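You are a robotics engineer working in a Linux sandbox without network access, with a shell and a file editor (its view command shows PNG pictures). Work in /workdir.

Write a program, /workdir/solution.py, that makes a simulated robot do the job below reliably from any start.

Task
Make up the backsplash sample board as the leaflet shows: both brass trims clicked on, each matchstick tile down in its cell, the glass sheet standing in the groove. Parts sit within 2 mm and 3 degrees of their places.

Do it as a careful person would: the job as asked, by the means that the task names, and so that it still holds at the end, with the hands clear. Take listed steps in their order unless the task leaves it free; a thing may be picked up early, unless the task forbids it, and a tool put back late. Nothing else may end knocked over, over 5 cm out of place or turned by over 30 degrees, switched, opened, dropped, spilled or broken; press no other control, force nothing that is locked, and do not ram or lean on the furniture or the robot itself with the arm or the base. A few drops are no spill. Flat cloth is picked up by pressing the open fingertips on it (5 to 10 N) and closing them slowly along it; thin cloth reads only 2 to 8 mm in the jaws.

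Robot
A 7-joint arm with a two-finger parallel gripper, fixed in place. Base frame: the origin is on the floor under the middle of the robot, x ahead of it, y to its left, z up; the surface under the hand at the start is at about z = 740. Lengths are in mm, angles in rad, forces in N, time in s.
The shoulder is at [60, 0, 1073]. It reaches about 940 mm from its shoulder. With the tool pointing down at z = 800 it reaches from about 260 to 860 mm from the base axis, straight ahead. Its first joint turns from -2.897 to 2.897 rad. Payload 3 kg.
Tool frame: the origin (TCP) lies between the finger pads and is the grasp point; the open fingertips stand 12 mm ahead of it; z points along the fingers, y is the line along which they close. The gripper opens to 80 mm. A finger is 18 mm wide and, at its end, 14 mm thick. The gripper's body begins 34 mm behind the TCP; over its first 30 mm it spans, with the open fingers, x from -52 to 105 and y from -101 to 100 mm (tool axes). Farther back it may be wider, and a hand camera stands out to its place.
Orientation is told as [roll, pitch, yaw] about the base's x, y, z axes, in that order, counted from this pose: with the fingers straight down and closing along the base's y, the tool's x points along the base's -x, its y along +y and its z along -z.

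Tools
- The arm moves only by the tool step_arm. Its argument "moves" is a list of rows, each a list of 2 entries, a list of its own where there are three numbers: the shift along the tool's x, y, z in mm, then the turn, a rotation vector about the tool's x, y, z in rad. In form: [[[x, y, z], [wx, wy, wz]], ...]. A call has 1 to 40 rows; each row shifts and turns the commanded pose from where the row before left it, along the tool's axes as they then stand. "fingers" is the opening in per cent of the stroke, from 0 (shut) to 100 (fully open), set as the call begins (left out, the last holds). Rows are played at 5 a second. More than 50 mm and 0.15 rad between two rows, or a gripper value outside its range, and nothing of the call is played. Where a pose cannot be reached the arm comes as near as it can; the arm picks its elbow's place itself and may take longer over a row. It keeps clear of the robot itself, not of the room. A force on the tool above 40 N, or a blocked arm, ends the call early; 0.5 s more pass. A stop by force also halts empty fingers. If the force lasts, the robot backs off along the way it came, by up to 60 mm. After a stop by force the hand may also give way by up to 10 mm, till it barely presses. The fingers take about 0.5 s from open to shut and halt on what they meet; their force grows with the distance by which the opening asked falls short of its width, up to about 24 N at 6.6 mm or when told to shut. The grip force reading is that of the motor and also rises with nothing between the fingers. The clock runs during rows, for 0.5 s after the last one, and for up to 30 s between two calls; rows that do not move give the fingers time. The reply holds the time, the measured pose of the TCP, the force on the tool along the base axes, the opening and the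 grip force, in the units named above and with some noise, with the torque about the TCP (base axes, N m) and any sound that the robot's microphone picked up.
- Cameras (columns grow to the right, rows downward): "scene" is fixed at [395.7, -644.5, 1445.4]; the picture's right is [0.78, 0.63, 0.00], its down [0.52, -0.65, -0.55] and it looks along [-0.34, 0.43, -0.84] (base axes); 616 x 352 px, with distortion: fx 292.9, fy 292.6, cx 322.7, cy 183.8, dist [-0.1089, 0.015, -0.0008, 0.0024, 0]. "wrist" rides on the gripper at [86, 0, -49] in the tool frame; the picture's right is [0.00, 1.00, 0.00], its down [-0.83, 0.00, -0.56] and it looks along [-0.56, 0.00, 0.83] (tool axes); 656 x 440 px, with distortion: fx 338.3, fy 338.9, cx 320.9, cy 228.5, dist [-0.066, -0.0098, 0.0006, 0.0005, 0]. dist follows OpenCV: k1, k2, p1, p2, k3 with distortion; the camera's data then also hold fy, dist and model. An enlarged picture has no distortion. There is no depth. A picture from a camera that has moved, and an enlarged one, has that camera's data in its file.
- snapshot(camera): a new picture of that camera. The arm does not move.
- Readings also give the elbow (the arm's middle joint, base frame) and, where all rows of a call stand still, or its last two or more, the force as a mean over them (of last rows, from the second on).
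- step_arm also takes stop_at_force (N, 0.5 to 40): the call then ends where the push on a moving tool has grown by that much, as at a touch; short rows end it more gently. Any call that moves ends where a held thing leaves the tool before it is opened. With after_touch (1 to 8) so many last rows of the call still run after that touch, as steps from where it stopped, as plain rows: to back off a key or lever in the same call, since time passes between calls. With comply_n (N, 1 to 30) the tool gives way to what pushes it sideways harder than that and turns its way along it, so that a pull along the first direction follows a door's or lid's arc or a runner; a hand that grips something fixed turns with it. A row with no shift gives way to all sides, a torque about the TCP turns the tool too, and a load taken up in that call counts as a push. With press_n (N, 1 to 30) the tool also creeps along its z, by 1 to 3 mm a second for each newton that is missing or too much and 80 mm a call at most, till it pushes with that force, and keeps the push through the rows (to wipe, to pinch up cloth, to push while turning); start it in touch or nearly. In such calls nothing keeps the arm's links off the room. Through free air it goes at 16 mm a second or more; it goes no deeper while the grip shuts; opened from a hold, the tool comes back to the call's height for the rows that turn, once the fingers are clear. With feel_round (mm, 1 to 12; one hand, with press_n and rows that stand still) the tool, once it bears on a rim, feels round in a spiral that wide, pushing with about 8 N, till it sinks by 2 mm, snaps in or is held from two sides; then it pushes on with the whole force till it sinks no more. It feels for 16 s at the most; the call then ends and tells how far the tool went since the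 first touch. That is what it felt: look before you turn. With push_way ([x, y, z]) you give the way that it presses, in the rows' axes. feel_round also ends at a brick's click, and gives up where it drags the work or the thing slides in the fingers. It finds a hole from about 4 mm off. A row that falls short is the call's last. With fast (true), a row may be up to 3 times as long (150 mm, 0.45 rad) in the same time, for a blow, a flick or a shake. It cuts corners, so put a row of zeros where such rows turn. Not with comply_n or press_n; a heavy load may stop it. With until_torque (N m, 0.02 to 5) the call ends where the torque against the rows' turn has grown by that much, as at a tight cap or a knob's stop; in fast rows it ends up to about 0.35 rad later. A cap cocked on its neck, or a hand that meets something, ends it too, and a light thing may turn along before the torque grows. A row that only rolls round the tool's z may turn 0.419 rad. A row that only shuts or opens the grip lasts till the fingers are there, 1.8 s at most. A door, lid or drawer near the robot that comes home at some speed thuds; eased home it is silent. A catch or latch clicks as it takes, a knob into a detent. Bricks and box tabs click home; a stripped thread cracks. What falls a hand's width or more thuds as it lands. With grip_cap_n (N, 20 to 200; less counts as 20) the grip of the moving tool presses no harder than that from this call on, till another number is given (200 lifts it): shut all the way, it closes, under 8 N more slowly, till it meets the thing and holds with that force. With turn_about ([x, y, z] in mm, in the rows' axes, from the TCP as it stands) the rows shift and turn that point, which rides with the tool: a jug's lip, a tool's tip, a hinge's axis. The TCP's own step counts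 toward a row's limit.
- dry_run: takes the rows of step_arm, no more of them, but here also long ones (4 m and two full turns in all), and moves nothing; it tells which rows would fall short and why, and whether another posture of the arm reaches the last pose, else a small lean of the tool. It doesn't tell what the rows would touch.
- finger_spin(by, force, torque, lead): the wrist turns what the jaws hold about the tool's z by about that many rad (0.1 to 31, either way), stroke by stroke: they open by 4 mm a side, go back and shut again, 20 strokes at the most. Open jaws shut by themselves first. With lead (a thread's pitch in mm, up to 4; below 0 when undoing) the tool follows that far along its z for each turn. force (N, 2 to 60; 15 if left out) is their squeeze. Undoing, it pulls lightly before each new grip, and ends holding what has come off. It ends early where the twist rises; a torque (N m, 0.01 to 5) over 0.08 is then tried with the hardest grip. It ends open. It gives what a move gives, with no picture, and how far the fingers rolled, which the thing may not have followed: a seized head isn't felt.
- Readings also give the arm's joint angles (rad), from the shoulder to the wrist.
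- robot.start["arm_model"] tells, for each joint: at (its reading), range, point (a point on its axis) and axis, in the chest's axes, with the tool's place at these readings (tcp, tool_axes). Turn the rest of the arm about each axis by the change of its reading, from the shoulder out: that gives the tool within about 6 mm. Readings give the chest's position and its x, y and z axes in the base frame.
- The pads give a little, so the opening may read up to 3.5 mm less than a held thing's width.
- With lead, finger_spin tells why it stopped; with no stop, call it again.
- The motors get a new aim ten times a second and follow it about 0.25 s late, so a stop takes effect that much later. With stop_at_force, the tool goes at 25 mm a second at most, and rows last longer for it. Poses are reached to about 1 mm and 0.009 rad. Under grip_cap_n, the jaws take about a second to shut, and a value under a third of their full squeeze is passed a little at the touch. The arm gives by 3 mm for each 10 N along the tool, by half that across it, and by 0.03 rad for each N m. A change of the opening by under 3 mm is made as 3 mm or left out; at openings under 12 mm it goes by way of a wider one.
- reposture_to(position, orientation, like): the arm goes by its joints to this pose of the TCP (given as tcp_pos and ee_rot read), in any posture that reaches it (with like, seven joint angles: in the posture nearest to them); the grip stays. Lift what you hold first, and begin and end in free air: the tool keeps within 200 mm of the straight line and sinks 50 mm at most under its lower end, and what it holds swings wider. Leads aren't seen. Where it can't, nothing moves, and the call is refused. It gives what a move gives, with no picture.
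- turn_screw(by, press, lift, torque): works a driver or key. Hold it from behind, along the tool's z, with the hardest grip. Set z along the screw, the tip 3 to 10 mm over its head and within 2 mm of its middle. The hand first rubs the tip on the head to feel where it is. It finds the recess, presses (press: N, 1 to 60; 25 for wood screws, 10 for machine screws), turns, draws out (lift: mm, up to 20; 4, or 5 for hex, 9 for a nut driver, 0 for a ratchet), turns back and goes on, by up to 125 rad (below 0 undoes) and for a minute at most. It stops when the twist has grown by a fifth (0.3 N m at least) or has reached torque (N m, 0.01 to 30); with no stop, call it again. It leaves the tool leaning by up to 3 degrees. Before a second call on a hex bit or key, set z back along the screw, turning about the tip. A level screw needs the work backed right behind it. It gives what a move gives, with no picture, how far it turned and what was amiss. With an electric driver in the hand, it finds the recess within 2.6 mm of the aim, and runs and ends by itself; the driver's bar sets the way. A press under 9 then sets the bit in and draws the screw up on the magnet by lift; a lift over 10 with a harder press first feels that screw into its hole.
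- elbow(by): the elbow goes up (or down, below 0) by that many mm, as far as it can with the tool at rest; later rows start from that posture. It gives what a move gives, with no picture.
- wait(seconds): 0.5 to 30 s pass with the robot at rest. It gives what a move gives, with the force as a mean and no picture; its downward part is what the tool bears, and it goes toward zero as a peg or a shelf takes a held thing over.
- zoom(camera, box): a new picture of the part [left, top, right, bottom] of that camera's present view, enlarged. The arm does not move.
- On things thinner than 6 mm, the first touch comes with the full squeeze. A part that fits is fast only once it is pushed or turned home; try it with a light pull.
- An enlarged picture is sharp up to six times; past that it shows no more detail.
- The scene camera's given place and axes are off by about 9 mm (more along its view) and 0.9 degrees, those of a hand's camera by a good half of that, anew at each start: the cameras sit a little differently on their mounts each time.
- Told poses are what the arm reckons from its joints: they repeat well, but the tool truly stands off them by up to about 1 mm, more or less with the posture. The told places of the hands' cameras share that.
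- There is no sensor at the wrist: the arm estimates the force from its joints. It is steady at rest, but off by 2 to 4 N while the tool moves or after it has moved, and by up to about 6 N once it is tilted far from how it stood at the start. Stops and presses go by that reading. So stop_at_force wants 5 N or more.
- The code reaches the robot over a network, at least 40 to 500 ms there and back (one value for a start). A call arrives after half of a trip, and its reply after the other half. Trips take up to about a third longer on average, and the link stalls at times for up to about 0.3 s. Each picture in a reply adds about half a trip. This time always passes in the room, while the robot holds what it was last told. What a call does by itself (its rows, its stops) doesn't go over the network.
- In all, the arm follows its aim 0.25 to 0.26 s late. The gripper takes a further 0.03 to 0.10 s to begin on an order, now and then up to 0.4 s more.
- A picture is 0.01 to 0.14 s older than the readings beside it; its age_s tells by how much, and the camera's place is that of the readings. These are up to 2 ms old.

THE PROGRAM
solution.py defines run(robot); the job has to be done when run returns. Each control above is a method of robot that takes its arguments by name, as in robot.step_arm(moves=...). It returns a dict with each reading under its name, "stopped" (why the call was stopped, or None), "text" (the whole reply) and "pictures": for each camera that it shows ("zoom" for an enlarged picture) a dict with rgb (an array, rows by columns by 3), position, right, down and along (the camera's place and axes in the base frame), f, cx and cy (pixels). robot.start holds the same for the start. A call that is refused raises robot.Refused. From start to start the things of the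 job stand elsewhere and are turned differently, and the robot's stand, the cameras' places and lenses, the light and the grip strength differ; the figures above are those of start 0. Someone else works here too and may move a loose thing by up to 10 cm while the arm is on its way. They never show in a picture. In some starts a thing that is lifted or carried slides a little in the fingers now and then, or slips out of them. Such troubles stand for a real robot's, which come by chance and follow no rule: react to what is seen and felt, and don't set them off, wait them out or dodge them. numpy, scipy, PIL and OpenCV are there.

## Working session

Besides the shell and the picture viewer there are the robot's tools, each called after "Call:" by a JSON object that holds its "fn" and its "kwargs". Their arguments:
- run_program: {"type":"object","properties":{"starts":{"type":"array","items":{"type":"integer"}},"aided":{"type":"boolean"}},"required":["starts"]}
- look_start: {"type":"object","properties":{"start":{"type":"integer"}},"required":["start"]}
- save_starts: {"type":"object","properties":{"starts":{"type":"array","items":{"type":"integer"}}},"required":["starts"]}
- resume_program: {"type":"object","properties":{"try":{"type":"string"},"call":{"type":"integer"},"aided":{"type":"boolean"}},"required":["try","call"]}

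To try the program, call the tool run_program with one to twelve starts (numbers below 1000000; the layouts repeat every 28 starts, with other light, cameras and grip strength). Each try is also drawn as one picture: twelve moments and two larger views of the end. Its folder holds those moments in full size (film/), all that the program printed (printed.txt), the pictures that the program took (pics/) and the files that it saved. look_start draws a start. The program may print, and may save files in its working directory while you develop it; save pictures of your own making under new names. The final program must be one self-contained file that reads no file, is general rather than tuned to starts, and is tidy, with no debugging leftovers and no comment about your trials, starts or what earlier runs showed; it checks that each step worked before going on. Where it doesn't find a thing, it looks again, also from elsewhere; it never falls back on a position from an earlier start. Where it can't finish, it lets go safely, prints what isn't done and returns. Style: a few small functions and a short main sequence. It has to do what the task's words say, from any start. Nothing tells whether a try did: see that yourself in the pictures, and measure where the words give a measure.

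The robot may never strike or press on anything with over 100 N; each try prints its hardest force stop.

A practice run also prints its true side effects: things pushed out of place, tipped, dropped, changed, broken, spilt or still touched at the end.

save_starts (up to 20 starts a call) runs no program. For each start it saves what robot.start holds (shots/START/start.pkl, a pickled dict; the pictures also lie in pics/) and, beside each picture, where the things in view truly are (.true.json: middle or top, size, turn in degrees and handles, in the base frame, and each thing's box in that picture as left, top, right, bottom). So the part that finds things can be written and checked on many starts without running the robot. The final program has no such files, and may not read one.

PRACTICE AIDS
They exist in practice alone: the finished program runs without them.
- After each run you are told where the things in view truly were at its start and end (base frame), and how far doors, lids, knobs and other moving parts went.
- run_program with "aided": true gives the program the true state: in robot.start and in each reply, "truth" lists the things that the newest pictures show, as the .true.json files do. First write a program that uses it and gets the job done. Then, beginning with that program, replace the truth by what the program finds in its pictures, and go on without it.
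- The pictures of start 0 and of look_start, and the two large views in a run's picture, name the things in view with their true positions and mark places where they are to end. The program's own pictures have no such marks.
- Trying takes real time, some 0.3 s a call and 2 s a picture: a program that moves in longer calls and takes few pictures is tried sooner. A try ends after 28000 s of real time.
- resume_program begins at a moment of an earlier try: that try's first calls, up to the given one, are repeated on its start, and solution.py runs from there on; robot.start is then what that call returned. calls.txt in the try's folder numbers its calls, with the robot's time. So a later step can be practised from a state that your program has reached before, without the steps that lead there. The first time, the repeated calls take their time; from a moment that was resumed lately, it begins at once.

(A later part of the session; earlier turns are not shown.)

```bash
cd /workdir && grep -v "^  view" runs/020_start4/log.txt | sed 's/\.0//g' | cut -c1-150; grep -c "^  view" runs/020_start4/log.txt
```

```text
Traceback (most recent call last):
  File "solution.py", line 1292, in run
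    _run(_Counted(robot))
    ~~~~^^^^^^^^^^^^^^^^^
  File "solution.py", line 1318, in _run
    home=np.array([348.,3]); t=get('trim',home)
                               ~~~^^^^^^^^^^^^^
  File "solution.py", line 1306, in get
    return min(things(robot,name),key=lambda t:np.hypot(*(np.array(t['centre'][:2])-xy)))
ValueError: min() iterable argument is empty

0
```

```bash
cd /workdir; ls; ls dev src runs | head -150; wc -l src/*.py
```

```text
dev
pics
runs
shots
solution.py
src
start0
v
dev:
base.py
boards.pkl
build.sh
cal.pkl
collect.py
colours.pkl
common.py
ev.py
exp1.py
exp2.py
exp3.py
exp4.py
exp5.py
exp6.py
exp7.py
fit1.py
fit2.py
fit3.py
hooks.py
mont.py
short.py
showlog.py
src_ctx3
sub.py
t2.py
t_bench.py
t_board.py
t_cal.py
t_cal2.py
t_col.py
t_col2.py
t_dbg.py
t_dist.py
t_div.py
t_false.py
t_feat.py
t_glass.py
t_inhand.py
t_plan.py
t_slides.py
t_spot.py
t_x.py
truth.py
x0.pkl

runs:
002_start1
004_start0
005_start0
006_start0
007_start0
008_start0
009_start0
009_start1
009_start11
009_start13
009_start17
009_start2
009_start3
009_start4
009_start5
009_start7
010_start0
010_start11
010_start19
010_start4
011_start19
012_start19
013_start0
014_start0
015_start0
016_start0
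017_start0
018_start0
018_start1
018_start10
018_start11
018_start2
018_start3
018_start4
018_start5
018_start6
018_start7
018_start8
018_start9
019_start2
019_start4
020_start4

src:
a_core.py
b_look.py
c_see.py
d_bench.py
e_plan.py
f_act.py
  474 src/a_core.py
   70 src/b_look.py
  138 src/c_see.py
  141 src/d_bench.py
  128 src/e_plan.py
  293 src/f_act.py
 1244 total
```

```bash
cd /workdir; cat src/a_core.py src/b_look.py
```

```text
"""Make up the backsplash sample board: two brass trims, sixteen tiles and a glass sheet.

Lengths are in mm. A pose is a 4 x 4 matrix. The hand's frame has its origin at the TCP, z up
along the fingers, y along their stroke and the camera on its -x side. The board's frame has its
origin in the middle of the cells' floor, x toward the groove and z up. A part's frame has its
origin in the part's middle, x along its length and z up.
"""
import itertools
from dataclasses import dataclass, replace

import cv2
import numpy as np
from scipy import ndimage
from scipy.optimize import least_squares
from scipy.spatial.transform import Rotation

# The leaflet's rows in its order, from the groove forward; each from left to right, with the
# tiles' lengths in cell units.
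ROWS = (
    (("teal", 3), ("white", 2), ("blue", 3)),
    (("white", 4), ("grey", 4)),
    (("blue", 2), ("teal", 3), ("white", 3)),
    (("grey", 3), ("white", 3), ("teal", 2)),
    (("teal", 4), ("blue", 4)),
    (("white", 2), ("grey", 4), ("blue", 2)),
)

# The kit.
CELL_UNIT, ROW_PITCH, JOINT = 26.0, 19.0, 4.0
RIB_PROFILE = np.array([[1.6, 0.0], [1.6, 2.1], [0.0, 5.4]])
CELL_FLOOR = 21.0
TILE_WIDTH, TILE_HEIGHT, ROUNDING = 15.0, 10.0, 0.9
TRIM_SIZE, TRIM_Y, TRIM_TOP = (114.5, 13.8, 12.0), 114.4, 11.6
GLASS_SIZE, GROOVE_X, RACK_FLOOR, RACK_SIZE = (200.0, 6.0, 90.0), 82.8, 8.0, (228.0, 58.0, 26.0)
LEAFLET_SLOPE = 1.8

# The robot.
SURFACE_Z = 740.0
SHOULDER = np.array([60.0, 0.0, 1073.0])
WRIST_HEIGHT, WRIST_OFFSET, NEAREST, FARTHEST = 207.0, 88.0, 215.0, 715.0
TOOL_AXES = np.diag([-1.0, 1.0, -1.0])
TIP, PAD_FRONT, STROKE, RELEASE = 12.4, 8.8, 80.0, 6.0
CAMERA_MOUNT = np.array([[0, 0.8270, 0.5622, -85.9], [1, 0, 0, 0.1], [0, 0.5622, -0.8270, 49.35], [0, 0, 0, 1]])
WHOLE_PICTURE = (0, 0, 656, 440)


class Trouble(Exception):
    """A step could not be done."""


# ---------------------------------------------------------------- poses

def pose(x=0.0, y=0.0, z=0.0, yaw=0.0, pitch=0.0, roll=0.0):
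    m = np.eye(4)
    m[:3, 3] = x, y, z
    if yaw or pitch or roll:
        m[:3, :3] = Rotation.from_euler("xyz", [roll, pitch, yaw]).as_matrix()
    return m


def twist(v):
    """The pose of a shift v[:3] and a rotation vector v[3:6]."""
    m = pose(*v[:3])
    m[:3, :3] = Rotation.from_rotvec(v[3:6]).as_matrix()
    return m


def untwist(m):
    return np.r_[m[:3, 3], Rotation.from_matrix(m[:3, :3]).as_rotvec()]


def apply(m, points):
    return np.asarray(points, float) @ m[:3, :3].T + m[:3, 3]


def between(a, b):
    """Pose b as seen from pose a."""
    return np.linalg.solve(a, b)


def gap(a, b):
    """How far two poses are apart, a turn counted at a lever of 50 mm."""
    return np.linalg.norm(untwist(between(a, b)) * [1, 1, 1, 50, 50, 50])


def raised(m, height):
    return pose(z=height) @ m


def wrap(angle, middle=0.0, period=2 * np.pi):
    return (angle - middle + period / 2) % period - period / 2 + middle


def yaw_of(m):
    return np.arctan2(m[1, 0] - m[0, 1], m[0, 0] + m[1, 1])


def polar(m):
    """Distance and bearing of a pose from the shoulder's axis."""
    x, y = m[:2, 3] - SHOULDER[:2]
    return np.hypot(x, y), np.arctan2(y, x)


def at_polar(distance, bearing, z, yaw=0.0):
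    return pose(SHOULDER[0], yaw=bearing) @ pose(distance, 0, z, yaw)


def wrist_turn(hand):
    """The hand's yaw against its bearing, on the branch that the last joint covers."""
    return wrap(yaw_of(hand) - polar(hand)[1], 0.7)


def wrist_place(hand):
    """The middle of the arm's wrist, which stands off the hand's axis toward the shoulder."""
    up = hand[:3, 2]
    flange = hand[:3, 3] + WRIST_HEIGHT * up
    inward = SHOULDER - flange - up * (up @ (SHOULDER - flange))
    return flange + WRIST_OFFSET * inward / np.linalg.norm(inward)


def reachable(hand, spare=0.0):
    stretch = np.linalg.norm(wrist_place(hand) - SHOULDER)
    return NEAREST + spare < stretch < FARTHEST - spare and -1.9 < wrist_turn(hand) < 3.3


# ---------------------------------------------------------------- the arm

class Arm:
    """Keeps the commanded pose of the hand and turns goals into rows."""

    def __init__(self, robot):
        self.robot, self.reading, self.offset, self.snaps = robot, robot.start, np.zeros(3), 0
        self.aim = self.measured

    @property
    def measured(self):
        roll, pitch, yaw = self.reading["ee_rot"]
        return pose(*self.reading["tcp_pos"] + self.offset, yaw, pitch, roll)

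    @property
    def width(self):
        return self.reading["width"]

    def agree_with(self, hand):
        """Count positions from here on as the camera does, which tells this pose for the hand."""
        shift = hand[:3, 3] - self.measured[:3, 3]
        self.offset, self.aim = self.offset + shift, pose(*shift) @ self.aim

    def rows(self, path):
        steps = [untwist(between(a, b)).reshape(2, 3) @ TOOL_AXES for a, b in zip([self.aim] + path, path)]
        return np.round(steps, 6).tolist()

    def can_follow(self, path):
        path = path[::-1][::len(path) // 40 + 1][::-1]
        try:
            return "every row is in reach" in self.robot.dry_run(moves=self.rows(path))["text"]
        except self.robot.Refused:
            return False

    def follow(self, path, settle=0, **options):
        """Run through the poses; False if the arm was stopped or fell short on the way."""
        path = path + path[-1:] * settle
        for first in range(0, len(path), 40):
            leg = path[first:first + 40]
            self.reading = self.robot.step_arm(moves=self.rows(leg), **options)
            self.snaps += "snap" in str(self.reading.get("heard"))
            if self.reading["stopped"] or gap(leg[-1], self.measured) > 12:
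                poses = [m for a, b in zip([self.aim] + leg, leg) for m in line(a, b, 0.25)]
                nearest = min(poses, key=lambda m: gap(m, self.measured))
                self.aim = nearest if gap(nearest, self.measured) < 2.5 else self.measured
                return False
            self.aim = leg[-1]
        return True

    def move(self, goal, step=20.0, **options):
        return self.follow(line(self.aim, goal, step), **options)

    def travel(self, path, **options):
        """Follow a path through free air."""
        if not self.follow(path, settle=1, **options):
            raise Trouble("the arm did not get where it was sent")
        self.aim = self.aim @ twist(0.3 * untwist(between(self.aim, self.measured)))

    def fingers(self, width):
        self.follow([self.aim], fingers=opening(width))

    @property
    def twisted(self):
        return abs(self.reading["joint angles"][2]) > 1.0

    def untwist_elbow(self):
        """Bring the elbow back into the upright plane through the hand, which has to be in free air."""
        _, lift, _, bend, _, tilt, _ = self.reading["joint angles"]
        like = [polar(self.aim)[1], lift, 0.0, bend, 0.0, tilt, -wrist_turn(self.aim)]
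        try:
            self.reading = self.robot.reposture_to(position=list(self.reading["tcp_pos"]),
                                                   orientation=list(self.reading["ee_rot"]), like=like)
        except self.robot.Refused:
            LOG("REPOSTURE REFUSED")
            return
        LOG("reposture", self.reading["joint angles"], untwist(between(self.aim, self.measured)), self.reading["stopped"])
        self.aim = self.measured


def opening(width):
    return 100 * min(width, STROKE) / STROKE


def arc(a, b, height):
    """Poses that rise from a to the height, swing round the base and come down on b."""
    start, end = (raised(m, max(0.0, height - m[2, 3])) for m in (a, b))
    return line(a, start, 20) + [start] + swing(start, end) + [end] + line(end, b, 20)


def line(a, b, step):
    change = untwist(between(a, b))
    count = int(np.ceil(max(np.linalg.norm(change[:3]) / step, np.linalg.norm(change[3:]) / 0.13, 1e-9)))
    return [a @ twist(change * k / count) for k in range(1, count + 1)]


def swing(a, b, fineness=1):
    """Poses from a to b along an arc round the base, the wrist turning the way its range allows."""
    def split(m):
        lean = between(at_polar(*polar(m), m[2, 3]), m @ pose(yaw=-wrist_turn(m)))
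        return np.r_[polar(m), m[2, 3], wrist_turn(m), untwist(lean)[3:]]

    start, change = split(a), split(b) - split(a)
    length = np.linalg.norm(change[:3] * [1, max(polar(a)[0], polar(b)[0]), 1])
    turn = abs(change[1] + change[3]) + 0.9 * np.linalg.norm(change[[1, 4, 5]])
    count = int(np.ceil(max(length / 40, turn / 0.13, 1e-9))) * fineness
    values = [start + change * k / count for k in range(1, count + 1)]
    return [at_polar(*v[:3]) @ twist(np.r_[0, 0, 0, v[4:]]) @ pose(yaw=v[3]) for v in values]


# ---------------------------------------------------------------- pictures and edge fitting

class View:
    """An enlarged picture of the wrist camera. The correction is that of the camera's mount
    (six values) and focal length (one)."""

    def __init__(self, picture, correction, width=STROKE):
        self.picture, self.correction, self.width = picture, correction, width
        self.rgb = picture["rgb"].astype(np.float32)
        self.told = np.eye(4)
        self.told[:3] = np.column_stack([picture[k] for k in ("right", "down", "along", "position")])
        self.hand = self.told @ np.linalg.inv(CAMERA_MOUNT)

    @property
    def camera(self):
        return self.told @ twist(self.correction)

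    def project(self, points):
        seen = apply(np.linalg.inv(self.camera), points)
        focal = self.picture["f"] * (1 + self.correction[6])
        return focal * seen[..., :2] / np.maximum(seen[..., 2:], 1.0) + [self.picture["cx"], self.picture["cy"]]

    def sample(self, pixels):
        """Colours at the pixels, nan outside the picture."""
        grid = np.clip(pixels, -9, 9999).reshape(len(pixels), -1, 2).astype(np.float32)
        colours = cv2.remap(self.rgb, grid, None, cv2.INTER_LINEAR, borderValue=(np.nan,) * 3)
        return colours.reshape(pixels.shape[:-1] + (3,))

    def behind_fingers(self, points):
        """Which points the fingers or the palm may hide."""
        eye = between(self.hand, self.camera)[:3, 3]
        rays = apply(np.linalg.inv(self.hand), points) - eye
        hit = eye + rays * (-PAD_FRONT - eye[0]) / np.maximum(rays[..., :1], 1e-6)
        rise, side = hit[..., 2] + TIP, np.abs(hit[..., 1]) - self.width / 2
        return (rise > 0) & (side > -0.2 * self.width / 2) & (side < 16 + np.maximum(rise - 17, 0)) | (rise > 31)

    def plan(self, plane, xs, ys):
        """The picture laid flat on a plane: rows along xs, columns along ys, nan where unseen."""
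        points = apply(plane, np.stack(np.meshgrid(xs, ys, [0.0], indexing="ij"), -1)[:, :, 0])
        colours = self.sample(self.project(points))
        colours[self.behind_fingers(points)] = np.nan
        return colours


def edge(start, end, count, contrast=0):
    """Samples on an edge: place, direction, and 1 if it is brighter on its right, 0 if unknown."""
    start, end = np.asarray(start, float), np.asarray(end, float)
    direction = (end - start) / np.linalg.norm(end - start)
    return np.c_[np.linspace(start, end, count), np.tile(np.r_[direction, contrast], (count, 1))]


def box_edges(size, eye, rounding, creases):
    """The outline of a box with rounded corners as it shows from the eye, with or without its creases."""
    half, found = np.asarray(size) / 2, []
    for axis, signs in itertools.product(range(3), itertools.product((1, -1), repeat=2)):
        corner, way = np.insert(signs, axis, 0), np.eye(3)[axis]
        faces = np.sum(corner * eye > half)
        if faces == 1 or faces == 2 and creases:
            core = corner * (half - rounding)
            out = np.cross(way, eye - core) if faces == 1 else corner
            middle = core + rounding * out * np.sign(out @ corner) / np.linalg.norm(out)
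            reach = way * (half[axis] - min(2.5, half[axis] / 2))
            found.append(edge(middle - reach, middle + reach, 12 if half[axis] > 15 else 2 if axis == 2 else 8))
    return np.vstack(found)


class EdgeScan:
    """The picture's contrast across each sample of a model's edges."""

    def __init__(self, view, edges, at, reach):
        self.view, self.at = view, at
        points = apply(at, edges[:, :3])
        pixels = view.project(points)
        along = view.project(apply(at, edges[:, :3] + edges[:, 3:6])) - pixels
        along /= np.linalg.norm(along, axis=1, keepdims=True) + 1e-9
        normals = along[:, ::-1] * [-1, 1]
        scales = view.picture["f"] / np.linalg.norm(points - view.camera[:3, 3], axis=1)
        self.steps = np.arange(-reach, reach + 0.01, 0.1)
        across = pixels[:, None] + self.steps[:, None] * (scales[:, None] * normals)[:, None]
        strips = np.mean([view.sample(across + k * along[:, None]) for k in (-2, -1, 0, 1, 2)], axis=0)
        blur = max(2.0, 9.0 / np.median(scales))
        slopes = ndimage.gaussian_filter1d(np.sqrt(strips), blur, axis=1, order=1) * blur * 2.5
        signed = np.maximum(edges[:, 6:] * slopes.sum(2) / np.sqrt(3), 0)
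        contrast = np.where(edges[:, 6:] == 0, np.linalg.norm(slopes, axis=2), signed)
        keep = np.isfinite(contrast[:, len(self.steps) // 2])
        self.contrast, self.points = np.nan_to_num(contrast[keep]), edges[keep, :3]
        self.pixels, self.normals = pixels[keep], (normals / scales[:, None])[keep]

    def shifts(self, at):
        """How far each sample moves across its edge, in mm, with the model at another pose."""
        return np.sum((self.view.project(apply(at, self.points)) - self.pixels) * self.normals, axis=1)

    def gradient(self, motions):
        return np.column_stack([self.shifts(self.at @ twist(m)) for m in motions])

    def search(self, motions, reach):
        """The pose, of a grid of them along three motions, with most contrast under its edges."""
        values = np.linspace(-reach, reach, 21)
        grid = np.array(list(itertools.product(values, repeat=3)))
        strength = ndimage.gaussian_filter1d(self.contrast / (self.contrast + 2.0), max(1.0, reach / 2), axis=1)
        index = np.rint((grid @ self.gradient(motions).T - self.steps[0]) * 10).astype(int)
        scores = strength[np.arange(len(strength)), np.clip(index, 0, len(self.steps) - 1)].sum(1)
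        return self.at @ twist(grid[np.argmax(scores)] @ motions)

    def peaks(self, window):
        """For each sample, where the nearest clear edge lies and whether there is one."""
        c = self.contrast
        tops = np.zeros_like(c)
        tops[:, 1:-1] = c[:, 1:-1] * ((c[:, 1:-1] > c[:, :-2]) & (c[:, 1:-1] >= c[:, 2:]))
        tops *= (tops > 0.35) * (np.abs(self.steps) <= window) / (1 + (self.steps / window * 2) ** 2)
        return self.steps[np.argmax(tops, axis=1)], tops.max(1) > 0


def motions(names, lever):
    """Unit motions by name (x, y, z, and roll, pitch, yaw as r, p, w): 1 mm at the lever's end."""
    return np.diag([1, 1, 1] + [1 / lever] * 3)[["xyzrpw".index(n) for n in names]]


def align(view, outline, at, lever, reach=0.0, search="xyw", refine="xyw", windows=(1.2, 0.7)):
    """Fit a model to the picture. outline(eye) gives its edges. Returns the pose and the share of
    the edges that the picture bears out."""
    def scan(span):
        return EdgeScan(view, outline(between(at, view.camera)[:3, 3]), at, span)

    if len(scan(1.0).points) < 12:
        return at, 0.0
    while reach >= 2.0:
        at = scan(2.2 * reach).search(motions(search, lever), reach)
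        reach /= 3
    for window in windows:
        edges, free = scan(window + 2.0), motions(refine, lever)
        offsets, found = edges.peaks(window)
        gradient = edges.gradient(free)[found]
        fit = least_squares(lambda v: np.r_[gradient @ v - offsets[found], 0.15 * v], np.zeros(len(free)),
                            loss="cauchy", f_scale=window / 4)
        at = at @ twist(fit.x @ free)
    return at, support(view, outline, at)


def support(view, outline, at, tolerance=0.6):
    """The share of a model's edges that the picture shows within the tolerance, or within a pixel."""
    eye = between(at, view.camera)[:3, 3]
    edges = EdgeScan(view, outline(eye), at, 3.0)
    tolerance = max(tolerance, np.linalg.norm(eye) / view.picture["f"])
    return edges.peaks(tolerance)[1].mean() if len(edges.points) >= 12 else 0.0


# ---------------------------------------------------------------- the board and the camera

def cells():
    """Colour, middle (x, y) and length of each tile's cell, in the leaflet's order."""
    for index, row in enumerate(ROWS):
        left = 4 * CELL_UNIT
        for colour, units in row:
            length = units * CELL_UNIT
            yield colour, np.array([(2.5 - index) * ROW_PITCH, left - length / 2]), length
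            left -= length


def cell_edges(eye, middle, length):
    """The outline of an empty cell's dark floor between its white ribs."""
    found = []
    for out in np.array([[1, 0], [0, 1], [-1, 0], [0, -1]]):
        way = np.array([-out[1], out[0]])
        half = np.array([ROW_PITCH, length]) / 2
        distances = np.abs(out) @ half - RIB_PROFILE[:, 0]
        eye_out = (eye[:2] - middle) @ out
        inmost = np.argmin((distances - eye_out) / (eye[2] - RIB_PROFILE[:, 1]))
        centre, z = middle + out * distances[inmost], RIB_PROFILE[inmost, 1]
        reach = np.abs(way) @ half - 7.5
        found.append(edge([*(centre - way * reach), z], [*(centre + way * reach), z], 4 if out[1] else 6, 1))
    return np.vstack(found)


def grid_edges(eye):
    return np.vstack([cell_edges(eye, middle, length) for _, middle, length in cells()])


def log_colours(colours):
    """Log brightness, blueness and greenness."""
    r, g, b = np.moveaxis(np.log(colours + 8.0), -1, 0)
    return np.stack([(r + g + b) / 3, b - r, g - 0.7 * r - 0.3 * b], axis=-1)


def rectangles(mask, xs, ys):
    """Pose, length, width and filled share of the rectangle round each patch of a plan's mask."""
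    step = xs[1] - xs[0]
    for contour in cv2.findContours(mask.astype(np.uint8), cv2.RETR_EXTERNAL, cv2.CHAIN_APPROX_NONE)[0]:
        (x, y), (a, b), angle = cv2.minAreaRect(contour[:, :, ::-1].copy())
        yaw = wrap(np.radians(angle + 90 * (b > a)), 0, np.pi)
        filled = cv2.contourArea(contour) / max(a * b, 1)
        yield pose(xs[0] + x * step, ys[0] + y * step, 0, yaw), (max(a, b) + 1) * step, (min(a, b) + 1) * step, filled


def spot_board(view):
    """Rough poses for the board: patches of its grid's size that lack the colour of wood."""
    xs, ys = np.arange(100.0, 1000, 2), np.arange(-800.0, 800, 2)
    blueness = log_colours(view.plan(pose(z=SURFACE_Z + CELL_FLOOR), xs, ys))[..., 1]
    for level in (-0.4, -0.3, -0.5, -0.2, -0.6):
        mask = cv2.morphologyEx((blueness > level).astype(np.uint8), cv2.MORPH_OPEN, np.ones((11, 11)))
        for at, length, width, filled in rectangles(mask, xs, ys):
            if 195 < length < 250 and 102 < width < 135 and filled > 0.8:
                yield pose(*at[:2, 3], SURFACE_Z + CELL_FLOOR, wrap(yaw_of(at) + np.pi / 2, polar(at)[1], np.pi))


def facing(target, distance, pitch=0.0):
    """The hand's pose that puts the target in the middle of the picture, the hand turned like it."""
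    hand = target @ pose(pitch=pitch)
    return hand @ pose(*-apply(CAMERA_MOUNT, [0, 0, distance]))


def fit_board(view, guess):
    """The board's pose in one view, and the share of its grid that the view bears out."""
    best = guess, 0.0
    for across, along in itertools.product((0, -ROW_PITCH, ROW_PITCH), (0, -14, 14)):
        if best[1] < 0.85:
            fit = align(view, grid_edges, guess @ pose(across, along), 100, 9, refine="xyzrpw",
                        windows=(8, 6, 4, 2, 1.2, 0.7))
            best = max(best, fit, key=lambda f: f[1])
    return best


def solve_camera(views, boards):
    """Set the camera's correction to what agrees best with all views, and give the board's pose."""
    scans = [EdgeScan(v, grid_edges(between(b, v.camera)[:3, 3]), b, 3.0) for v, b in zip(views, boards)]
    peaks = [scan.peaks(0.8) for scan in scans]
    level = pose(*boards[0][:2, 3], SURFACE_Z + CELL_FLOOR, yaw_of(boards[0]))

    def board_at(values):
        return level @ pose(values[7], values[8], 0, 0.01 * values[9])

    def misfit(values):
        views[0].correction[:] = values[:7] * [1, 1, 1, 0.003, 0.003, 0.003, 0.002]
        errors = [(scan.shifts(board_at(values)) - offsets)[found] for scan, (offsets, found) in zip(scans, peaks)]
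        return np.concatenate(errors + [0.05 * values[:6], 0.5 * values[6:7]])

    values = least_squares(misfit, np.zeros(10), loss="soft_l1", f_scale=0.3).x
    if np.median(np.abs(misfit(values))) > 0.4:
        raise Trouble("the views of the board do not agree")
    return board_at(values)


class Camera:
    """The wrist camera: takes views and knows how its true mount differs from the told one."""

    def __init__(self, arm):
        self.arm, self.correction = arm, np.zeros(7)

    def look(self, points=None):
        """A picture of the whole field, or of the part of it that holds the points."""
        box = WHOLE_PICTURE
        if points is not None:
            whole = View(self.arm.robot.start["pictures"]["wrist"], self.correction)
            whole.told = self.arm.measured @ CAMERA_MOUNT
            pixels = whole.project(points)
            low = np.clip(pixels.min(0), 0, np.subtract(box[2:], 110))
            box = np.r_[low, np.clip(pixels.max(0), low + 110, box[2:])].round().tolist()
        picture = self.arm.robot.zoom(camera="wrist", box=list(box))["pictures"]["zoom"]
        view = View(picture, self.correction, self.arm.width)
        self.arm.agree_with(view.hand)
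        return view


def corners(at, size):
    return apply(at, np.array(list(itertools.product((-0.5, 0.5), repeat=3))) * size)


def overlook(distance, bearing, yaw=np.pi, height=430.0):
    """The hand's pose for a picture of the table from above."""
    hand = at_polar(distance, bearing, SURFACE_Z + height, yaw) @ pose(pitch=0.5)
    return hand @ pose(*-CAMERA_MOUNT[:3, 3])


def find_board(arm, camera):
    """Look over the table till the board's grid shows."""
    for distance, bearing in itertools.product((500, 380), (0.0, -0.7, 0.7)):
        arm.travel(arc(arm.aim, overlook(distance, bearing, 0.0), SURFACE_Z + 250), fingers=100)
        for guess in spot_board(camera.look()):
            arm.travel(arc(arm.aim, facing(guess, 260), 0))
            board, share = fit_board(camera.look(corners(guess, (190, 280, 0))), guess)
            if share > 0.75:
                return pose(*board[:2, 3], guess[2, 3], yaw_of(board))
    raise Trouble("the board was not found")


def calibrate(arm, camera):
    """Find the board and, from views of it all round, the camera's true mount."""
    board = find_board(arm, camera)
    views, boards = [], []
    for distance, yaw in ((220, 0.0), (220, -1.3), (360, -1.2), (360, 1.57), (220, 1.57), (240, 2.8)):
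        arm.travel(arc(arm.aim, facing(board @ pose(yaw=yaw), distance), 0))
        view = camera.look(corners(board, (160, 250, 0)))
        fitted, share = fit_board(view, board)
        LOG("cal", share, fitted[:3, 3])
        if share > 0.75:
            views.append(view)
            boards.append(fitted)
    if len(views) < 4:
        raise Trouble("the board did not show clearly")
    return solve_camera(views, boards)


def survey(arm, camera, board):
    """Views from above that cover the table round the board."""
    stations = [(480, turn) for turn in (-0.75, 0.0, 0.75)] + [(720, turn) for turn in (0.66, 0.22, -0.22, -0.66)]
    for distance, turn in stations:
        arm.travel(arc(arm.aim, overlook(distance, polar(board)[1] + turn), SURFACE_Z + 320), fingers=100)
        yield camera.look()
        if arm.twisted and distance < 500:
            arm.untwist_elbow()
```

```bash
cd /workdir; cat src/c_see.py
```

```text
# ---------------------------------------------------------------- finding the parts

@dataclass(eq=False)
class Part:
    """A tile (by its colour), a trim or the glass, and where it is or has to go."""
    kind: str
    size: tuple
    at: np.ndarray
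    share: float = 0.0

    def outline(self, eye):
        edges = box_edges(self.size, eye, 0.0 if self.kind == "glass" else ROUNDING, self.kind in ("glass", "brass"))
        return edges[edges[:, 2] > -20]

    def like(self, other):
        return self.kind == other.kind and self.size[0] == other.size[0]

    def fitted(self, view, reach, **options):
        """The part as the view shows it, within reach of where it was."""
        return Part(self.kind, self.size, *align(view, self.outline, self.at, self.size[0] / 2, reach, **options))

    @property
    def clear(self):
        return self.share > (0.35 if self.kind == "brass" else 0.55)


def tile_size(units):
    return units * CELL_UNIT - JOINT, TILE_WIDTH, TILE_HEIGHT


KIT = {(colour, tile_size(units)) for row in ROWS for colour, units in row} | {("brass", TRIM_SIZE)}


def top_points(size, inset):
    """A grid of points on a box's top."""
    xs, ys = (np.linspace(inset - s / 2, s / 2 - inset, n) for s, n in zip(size, (12, 3)))
    return np.stack(np.meshgrid(xs, ys, [size[2] / 2], indexing="ij"), -1).reshape(-1, 3)


def side_points(size, eye, distance):
    """Points beside each of a box's four sides that it does not hide from the eye."""
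    half, sides = np.asarray(size) / 2, []
    for out in np.array([[1, 0, 0], [-1, 0, 0], [0, 1, 0], [0, -1, 0]]):
        middle = out * (half + distance) + [0, 0, -half[2] if out @ eye > np.abs(out) @ half else half[2]]
        reach = 0.7 * half * np.cross(out, [0, 0, 1])
        sides.append(np.linspace(middle - reach, middle + reach, 9))
    return np.array(sides)


def stand_out(colours, step):
    """How each point of a plan differs in log colour from its surroundings."""
    features = log_colours(cv2.GaussianBlur(colours, (0, 0), 1.0))
    features -= np.nanmedian(features[::8, ::8], axis=(0, 1))
    gains = np.array([40, 150, 400])
    coded = np.clip(np.nan_to_num(features) * gains + 128, 0, 255).astype(np.uint8)
    return features - (cv2.medianBlur(coded, int(35 / step) * 2 + 1) - 128.0) / gains


def kind_of(colour, wood):
    """What a thing is, by its log colour and that of the wood round it."""
    bright, blue, green = colour - wood
    if green > 0.25:
        return "teal"
    if colour[1] - 2.5 * green > 0.22:
        return "blue"
    if blue > 0.25:
        return "white" if bright + colour[0] > 5.32 else "grey"
    return "brass" if green > 0.03 else None


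def colour_at(view, points):
    """The median log colour over the last axis of points; nan if any of them is out of sight."""
    colours = log_colours(view.sample(view.project(points)))
    colours[view.behind_fingers(points)] = np.nan
    return np.median(colours, axis=-2)


def identify(view, part):
    """What a box that was fitted to the view is; None unless it stands out on all four sides."""
    eye = between(part.at, view.camera)[:3, 3]
    top = colour_at(view, apply(part.at, top_points(part.size, 3.0)))
    sides = colour_at(view, apply(part.at, side_points(part.size, eye, 5.0)))
    contrasts = np.linalg.norm((top - sides) * [0.2, 1, 3], axis=1)
    if contrasts.min() > max(0.15, 0.4 * np.median(contrasts)):
        return kind_of(top, np.median(sides, axis=0))


def confirm(view, part):
    """The part, if the view shows it about where it was."""
    seen = part.fitted(view, 6.0)
    return seen if seen.clear and identify(view, seen) == part.kind else None


def spot_parts(view):
    """The tiles and trims that lie on the table in a view from above."""
    eye = view.camera[:3, 3]
    step = (eye[2] - SURFACE_Z) / 340
    xs, ys = (middle + step * np.arange(-360, 360) for middle in eye[:2])
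    difference = stand_out(view.plan(pose(z=SURFACE_Z + 6), xs, ys), step)
    guesses, found = [], []
    for channel, level in ((1, 0.3), (1, 0.15), (1, 0.7), (2, 0.35), (2, 0.06), (2, 0.035)):
        mask = (difference[..., channel] > level).astype(np.uint8)
        mask = cv2.morphologyEx(mask, cv2.MORPH_OPEN, cv2.getStructuringElement(cv2.MORPH_ELLIPSE, (5, 5)))
        for at, length, width, filled in rectangles(mask, xs, ys):
            if 38 < length < 135 and 8 < width < 32 and filled > 0.6:
                size = TRIM_SIZE if level < 0.1 else tile_size(int(np.clip(round(length / CELL_UNIT), 2, 4)))
                at = raised(at, SURFACE_Z + size[2] / 2)
                if abs(length - size[0] - 3) < 16 and not any(g.size == size and gap(g.at, at) < 3 for g in guesses):
                    guesses.append(Part("brass" if size == TRIM_SIZE else "tile", size, at))
    for part in (guess.fitted(view, 4.0) for guess in guesses):
        part.kind = identify(view, part)
        if (part.kind, part.size) in KIT and part.clear:
            found.append(part)
    return best_of(found)


def overlap(a, b):
    return np.all(np.abs(between(a.at, b.at)[:2, 3]) < (a.size[0] / 2, 8))


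def best_of(parts):
    """Of parts that claim the same place, the one that the pictures bear out best."""
    def merit(part):
        return part.share + part.size[0] / 200 + sum(part.like(p) and overlap(part, p) for p in parts) / 10

    kept = []
    for part in sorted(parts, key=merit, reverse=True):
        if not any(overlap(other, part) for other in kept):
            kept.append(part)
    return kept


def in_sight(view, part):
    """Whether the view looks steeply down on the part's place, with nothing of the hand before it."""
    ray = part.at[:3, 3] - view.camera[:3, 3]
    return np.hypot(*ray[:2]) < -0.4 * ray[2] and np.isfinite(colour_at(view, corners(part.at, np.add(part.size, 20)))).all()
```

```bash
cd /workdir; cat src/d_bench.py src/e_plan.py
```

```text
# ---------------------------------------------------------------- the table and what is on it

def block(xs, ys, z, step):
    """A level grid of points over a rectangle."""
    axes = [np.linspace(low, high, int(np.ceil((high - low) / step)) + 1) for low, high in (xs, ys)]
    return np.stack(np.meshgrid(*axes, [z]), -1).reshape(-1, 3)


def finger_points(width):
    """Points on the fingers' tips and flanks, with 2 mm to spare."""
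    finger = np.vstack([block((-11, 11), (0, 16), -TIP, 4), block((-13, 13), (0, 29), 20, 7)]) + [0, width / 2, 0]
    return np.vstack([finger, finger * [1, -1, 1]])


def body_points(margin):
    """Points on the undersides of the hand's body, its camera and its flange."""
    tiers = ((-27, 27, 100, 34), (27, 52, 40, 45), (-106, -65, 25, 48), (-34, 34, 104, 70), (-110, 52, 40, 72),
             (-85, 85, 60, 103))
    return np.vstack([block((back - margin, front + margin), (-side - margin, side + margin), z - margin, max(12, z / 4))
                      for back, front, side, z in tiers])


BODY, TIGHT_BODY = body_points(7.0), body_points(1.5)
WRIST = np.vstack([block((-40, 40), (-40, 40), -75, 20), block((-75, 75), (-75, 75), -45, 20)])


def under(part, margin):
    """Points under a part that is carried."""
    x, y, z = np.array(part.size) / 2 + margin
    return apply(part.at, block((-x, x), (-y, y), -z, 5))


def wider_than(mask, count):
    return cv2.morphologyEx(mask.astype(np.uint8), cv2.MORPH_OPEN, np.ones((count, count))) > 0


class Bench:
    """The parts on the table, and a map of how high things stand over it."""
    STEP = 2.0
    XS, YS = np.arange(-500, 560, STEP), np.arange(-800, 800, STEP)

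    def __init__(self, board, views):
        self.board, self.ground = board, raised(board, -CELL_FLOOR)
        self.to_map = np.diag([1 / self.STEP] * 2 + [1, 1]) @ np.linalg.inv(self.ground @ pose(self.XS[0], self.YS[0]))
        glass = self.find_glass(views)
        self.walls, self.clutter = self.find_obstacles(views)
        self.fittings = [Part("frame", (174, 258, 20), board @ pose(16, 0, -11)),
                         Part("ribs", (117, 232, 10.8), board),
                         Part("groove", (29.5, 226, 34), board @ pose(GROOVE_X)),
                         Part("rack", RACK_SIZE, pose(*glass.at[:2, 3], SURFACE_Z + 13, yaw_of(glass.at)))]
        self.loose, self.laid = [glass], []
        self.take_stock(views)

    def plans(self, views, height):
        """The views' log colours on a plane, against those of the wood."""
        colours = np.array([v.plan(raised(self.ground, height), self.XS, self.YS) for v in views])
        features = log_colours(colours)
        features -= np.nanmedian(features[:, 150:330:5, 200:600:5], axis=(0, 1, 2))
        return features, colours

    def find_glass(self, views):
        """The glass, by the strip at the height of its top that is not wood in any view."""
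        top = RACK_FLOOR + GLASS_SIZE[2]
        blueness = np.fmin.reduce(self.plans(views, top - 2)[0][..., 1])
        found = []
        for level in (0.2, 0.3, 0.4):
            for at, length, width, filled in rectangles(blueness > level, self.XS, self.YS):
                if 185 < length < 225 and width < 30:
                    glass = Part("glass", GLASS_SIZE, self.ground @ raised(at, top - GLASS_SIZE[2] / 2))
                    found += [glass.fitted(view, 6.0) for view in views]
        if not found:
            raise Trouble("the glass sheet was not found")
        return max(found, key=lambda glass: sum(support(view, glass.outline, glass.at, 1.5) for view in views))

    def find_obstacles(self, views):
        """Heights of the leaflets, which lean back from their front edges, and a mask of the lesser things."""
        features, colours = self.plans(views, 0)
        features[colours[..., 0] > 245] = 0
        bright, blue, green = np.moveaxis(features, -1, 0)
        odd = (green - 0.3 * blue > 0.1) | (bright < -0.65)
        clutter = (np.fmin.reduce(blue) > 0.22) | (odd.sum(0) > 0.6 * np.isfinite(bright).sum(0))
        clutter[(np.abs(self.XS - 16) < 110)[:, None] & (np.abs(self.YS) < 145)] = False
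        clutter = ndimage.binary_fill_holes(ndimage.binary_closing(clutter, iterations=3))
        wide = wider_than(clutter & (self.XS > 120)[:, None], 13)
        large = ndimage.binary_propagation(wider_than(wide, 31), mask=wide)
        large = ndimage.binary_dilation(large, np.ones((1, 17)))
        depth = np.cumsum(np.maximum.accumulate(large, axis=0), axis=0) * self.STEP
        return np.where(depth > 0, np.minimum(LEAFLET_SLOPE * depth + 5, 290), -5.0), wider_than(clutter, 4)

    def outline_mask(self, part, margin):
        mask = np.zeros(self.walls.shape, np.uint8)
        outline = apply(self.to_map, corners(part.at, np.add(part.size, 2 * margin)))[:, 1::-1]
        cv2.fillConvexPoly(mask, cv2.convexHull(np.rint(outline).astype(np.int32)), 1)
        return mask > 0

    def lookup(self, heights, points):
        """How far the points lie above what the map shows under them."""
        x, y, z = apply(self.to_map, points).T
        return z - heights[np.clip(np.rint(x), 0, len(self.XS) - 1).astype(int),
                           np.clip(np.rint(y), 0, len(self.YS) - 1).astype(int)]

    def heights(self, without=()):
        heights = np.maximum(self.walls, np.where(self.clutter, 18.0, -5.0))
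        for part in self.fittings + self.laid + self.loose:
            if part not in without:
                mask = self.outline_mask(part, 4.0 if part.kind == "glass" else 0.0)
                heights[mask] = np.maximum(heights[mask], corners(part.at, part.size)[:, 2].max() - SURFACE_Z)
        return heights

    def take_stock(self, views):
        """Replace what is known of the loose parts by what the views show. Gives the parts seen."""
        small = [part for part in self.loose if part.kind != "glass"]
        heights, seen = self.heights(small), []
        heights[heights < 19] = 0
        for view in views:
            known = [confirm(view, part) for part in small if in_sight(view, part)]
            seen += [part for part in spot_parts(view) + known
                     if part and self.lookup(heights, np.linspace(part.at[:3, 3], view.camera[:3, 3], 200)[:70]).min() > 0]
        seen = best_of(seen)
        for part in seen:
            self.clutter[self.outline_mask(part, 9.0)] = False
        gone = [part for part in small
                if any(in_sight(view, part) for view in views) or any(overlap(other, part) for other in seen)]
        self.loose = seen + [part for part in self.loose if part not in gone]
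        return seen

    def headroom(self, heights, hand, points, body=BODY):
        """How far the arm, with these points of the fingers or the load, is above everything."""
        points = np.vstack([apply(hand, np.vstack([body, points])), WRIST + wrist_place(hand)])
        return self.lookup(heights, points).min()

    def route(self, start, goal, points):
        """A path over everything in the way, no higher than it needs to be."""
        heights = self.heights()
        for height in SURFACE_Z + np.array([70, 95, 130, 170, 230]):
            ends = [raised(m, max(0.0, height - m[2, 3])) for m in (start, goal)]
            if all(self.headroom(heights, m, points) > 10 for m in swing(*ends, fineness=3)):
                return arc(start, goal, height)
        return arc(start, goal, SURFACE_Z + 330)


# ---------------------------------------------------------------- planning

def places(board):
    """The parts as they belong, in the leaflet's order."""
    trims = [Part("brass", TRIM_SIZE, board @ pose(0, y, TRIM_TOP - TRIM_SIZE[2] / 2)) for y in (TRIM_Y, -TRIM_Y)]
    tiles = [Part(colour, tile_size(length / CELL_UNIT), board @ pose(*middle, TILE_HEIGHT / 2, np.pi / 2))
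             for colour, middle, length in cells()]
    return trims + tiles + [Part("glass", GLASS_SIZE, board @ pose(GROOVE_X, 0, GLASS_SIZE[2] / 2, np.pi / 2))]


@dataclass
class Grip:
    """The hand's pose in a part's frame, the part's width between the fingers and their opening round it."""
    hand: np.ndarray
    span: float
    gape: float


def grips(part):
    """The ways to hold a part, the best first: by its sides or, if it is short enough, by its ends."""
    length, width, height = part.size
    z = height / 2 + TIP - (38.0 if part.kind == "glass" else 7.0)
    shifts = (0,) if part.kind == "glass" else [s for s in (0, -8, 8, -16, 16, -26, 26) if abs(s) < length / 2 - 15]
    found = [Grip(pose(0, 0, z, yaw) @ pose(shift), width, width + play)
             for shift, play, yaw in itertools.product(shifts, (14, 7), (0, np.pi))]
    if length < STROKE - 4:
        found += [Grip(pose(0, 0, z, yaw), length, min(length + play, STROKE))
                  for play, yaw in itertools.product((14, 6), (np.pi / 2, -np.pi / 2))]
    return found


def set_downs(bench, heights, goal, grip):
    """Poses of the hand that let a part go over its place, the fingertips just above its neighbours.
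    A trim may lean on its left edge, so that the hand clears the glass in its rack."""
    hinge = pose(0, goal.size[1] / 2, -goal.size[2] / 2)
    opened = finger_points(grip.span + RELEASE) + [0, 0, 4]
    for lean, turn in itertools.product((0, 0.25, 0.3, 0.36) if goal.kind == "brass" else (0,), (0, np.pi)):
        hand = goal.at @ hinge @ pose(roll=-lean) @ between(hinge, pose(yaw=turn)) @ grip.hand
        fall = max(0.0, 0.6 - bench.lookup(heights, apply(hand, finger_points(grip.span - 4))).min())
        hand = raised(hand, fall)
        if fall < 9.5 and reachable(hand) and bench.headroom(heights, hand, opened, TIGHT_BODY) > 0:
            yield hand


def useful_grips(bench, goal):
    heights = bench.heights()
    return [grip for grip in grips(goal) if any(True for _ in set_downs(bench, heights, goal, grip))]


def free_grips(bench, heights, part, choices, spare=0.0):
    """Those of the grips for which there is room and reach where the part lies."""
    for grip in choices:
        hand = part.at @ grip.hand
        if reachable(hand, spare) and bench.headroom(heights, hand, finger_points(grip.gape)) > 0:
            yield grip


def layovers(bench, part, grip, choices):
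    """Poses of the hand that lay the part on a clear spot, where one of the chosen grips is free."""
    heights = bench.heights([part])
    spots = [at_polar(distance, polar(bench.board)[1] + turn, part.at[2, 3], yaw) for distance, turn, yaw
             in itertools.product(range(360, 680, 30), np.arange(-0.7, 0.8, 0.07), np.arange(4) * np.pi / 2)]
    for spot in sorted(spots, key=lambda m: np.linalg.norm((m - part.at)[:2, 3])):
        moved = replace(part, at=spot)
        if (bench.lookup(heights, under(moved, 14.0) + [0, 0, 14]).min() > 0
                and all(any(free_grips(bench, heights, moved, some, 20.0)) for some in ([grip], choices[:2]))):
            yield raised(spot @ grip.hand, 0.5)


def touches(part, alongs):
    """Poses that set an edge or a corner of the shut fingertips on the part's top, the plainest first."""
    yaws = np.r_[yaw_of(part.at) + np.arange(4) * np.pi / 2, polar(part.at)[1] + np.arange(8, -5, -1) * np.pi / 8]
    tilts = (0.35, -0.35, 0.55, -0.55, 0.18, -0.18, 0.7, 0.8)
    for roll, x, y, tilt, yaw in itertools.product((0, 0.22, -0.22), alongs, (0, -3, 3), tilts, yaws):
        spot = pose(*apply(part.at, [x, y, part.size[2] / 2]), yaw, tilt, roll)
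        yield spot @ pose(-9 * np.sign(tilt), 13 * np.sign(roll), TIP)


def nudges(bench, part, goal):
    """Pairs of a touch and a shift that move a part to its place, by the end that is farther off."""
    heights, tips = bench.heights(), finger_points(0) + [0, 0, 5]
    off = between(goal.at, part.at)
    along = (part.size[0] / 2 - 12) * np.sign(off[1, 3] * yaw_of(off)) if abs(yaw_of(off)) * part.size[0] > 2 else 0.0
    shift = np.r_[(apply(goal.at, [along, 0, 0]) - apply(part.at, [along, 0, 0]))[:2], 0]
    for hand in touches(part, [along]):
        if reachable(hand) and bench.headroom(heights, hand, tips, TIGHT_BODY) > 3:
            yield hand, shift * (1 + 1 / np.linalg.norm(shift))


def slides(bench, part, in_the_way):
    """Shifts of the part over the table, the shortest first, after which it can be gripped."""
    choices = [grip for grip in grips(part) if grip.gape > grip.span + 10 and abs(grip.hand[0, 3]) < 20]
    heights, lanes = bench.heights([part]), bench.heights([p for p in bench.loose if p not in in_the_way])
    footprint = under(part, 1.5)
    turns = np.r_[yaw_of(part.at), yaw_of(bench.board)][:, None] + np.arange(24) * np.pi / 12
    ways = [np.array([np.cos(turn), np.sin(turn), 0]) for turn in turns.ravel()]
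    streak = np.zeros(len(ways))
    for length in np.arange(8.0, 330, 8):
        for index, way in enumerate(ways):
            if streak[index] >= 0:
                moved = replace(part, at=pose(*way * length) @ part.at)
                if bench.lookup(lanes, footprint + way * length).min() < 0:
                    streak[index] = -1
                else:
                    streak[index] = (streak[index] + 1) * any(free_grips(bench, heights, moved, choices, 15.0))
                if streak[index] in (3, 6):
                    yield way * length


def drags(bench, part):
    """Pairs of a touch and a shift that bring the part to where it can be gripped. Other loose
    parts are pushed aside only if there is no way round them."""
    heights, tips = bench.heights([part]), finger_points(0) + [0, 0, 5]

    def free(hand):
        return reachable(hand) and bench.headroom(heights, hand, tips) > 0

    end = part.size[0] / 2 - 8
    hands = [hand for hand in touches(part, (0, -end, end)) if free(hand)]
    hands = hands[:60] + hands[60::len(hands) // 150 + 1]
    for in_the_way in ([p for p in bench.loose if p is not part], [p for p in bench.loose if p.kind == "glass"]):
        for shift in slides(bench, part, in_the_way):
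            steps = np.linspace(1, 0, int(np.linalg.norm(shift) / 12) + 2)
            for hand in hands:
                if all(free(pose(*shift * step) @ hand) for step in steps):
                    yield hand, shift
```

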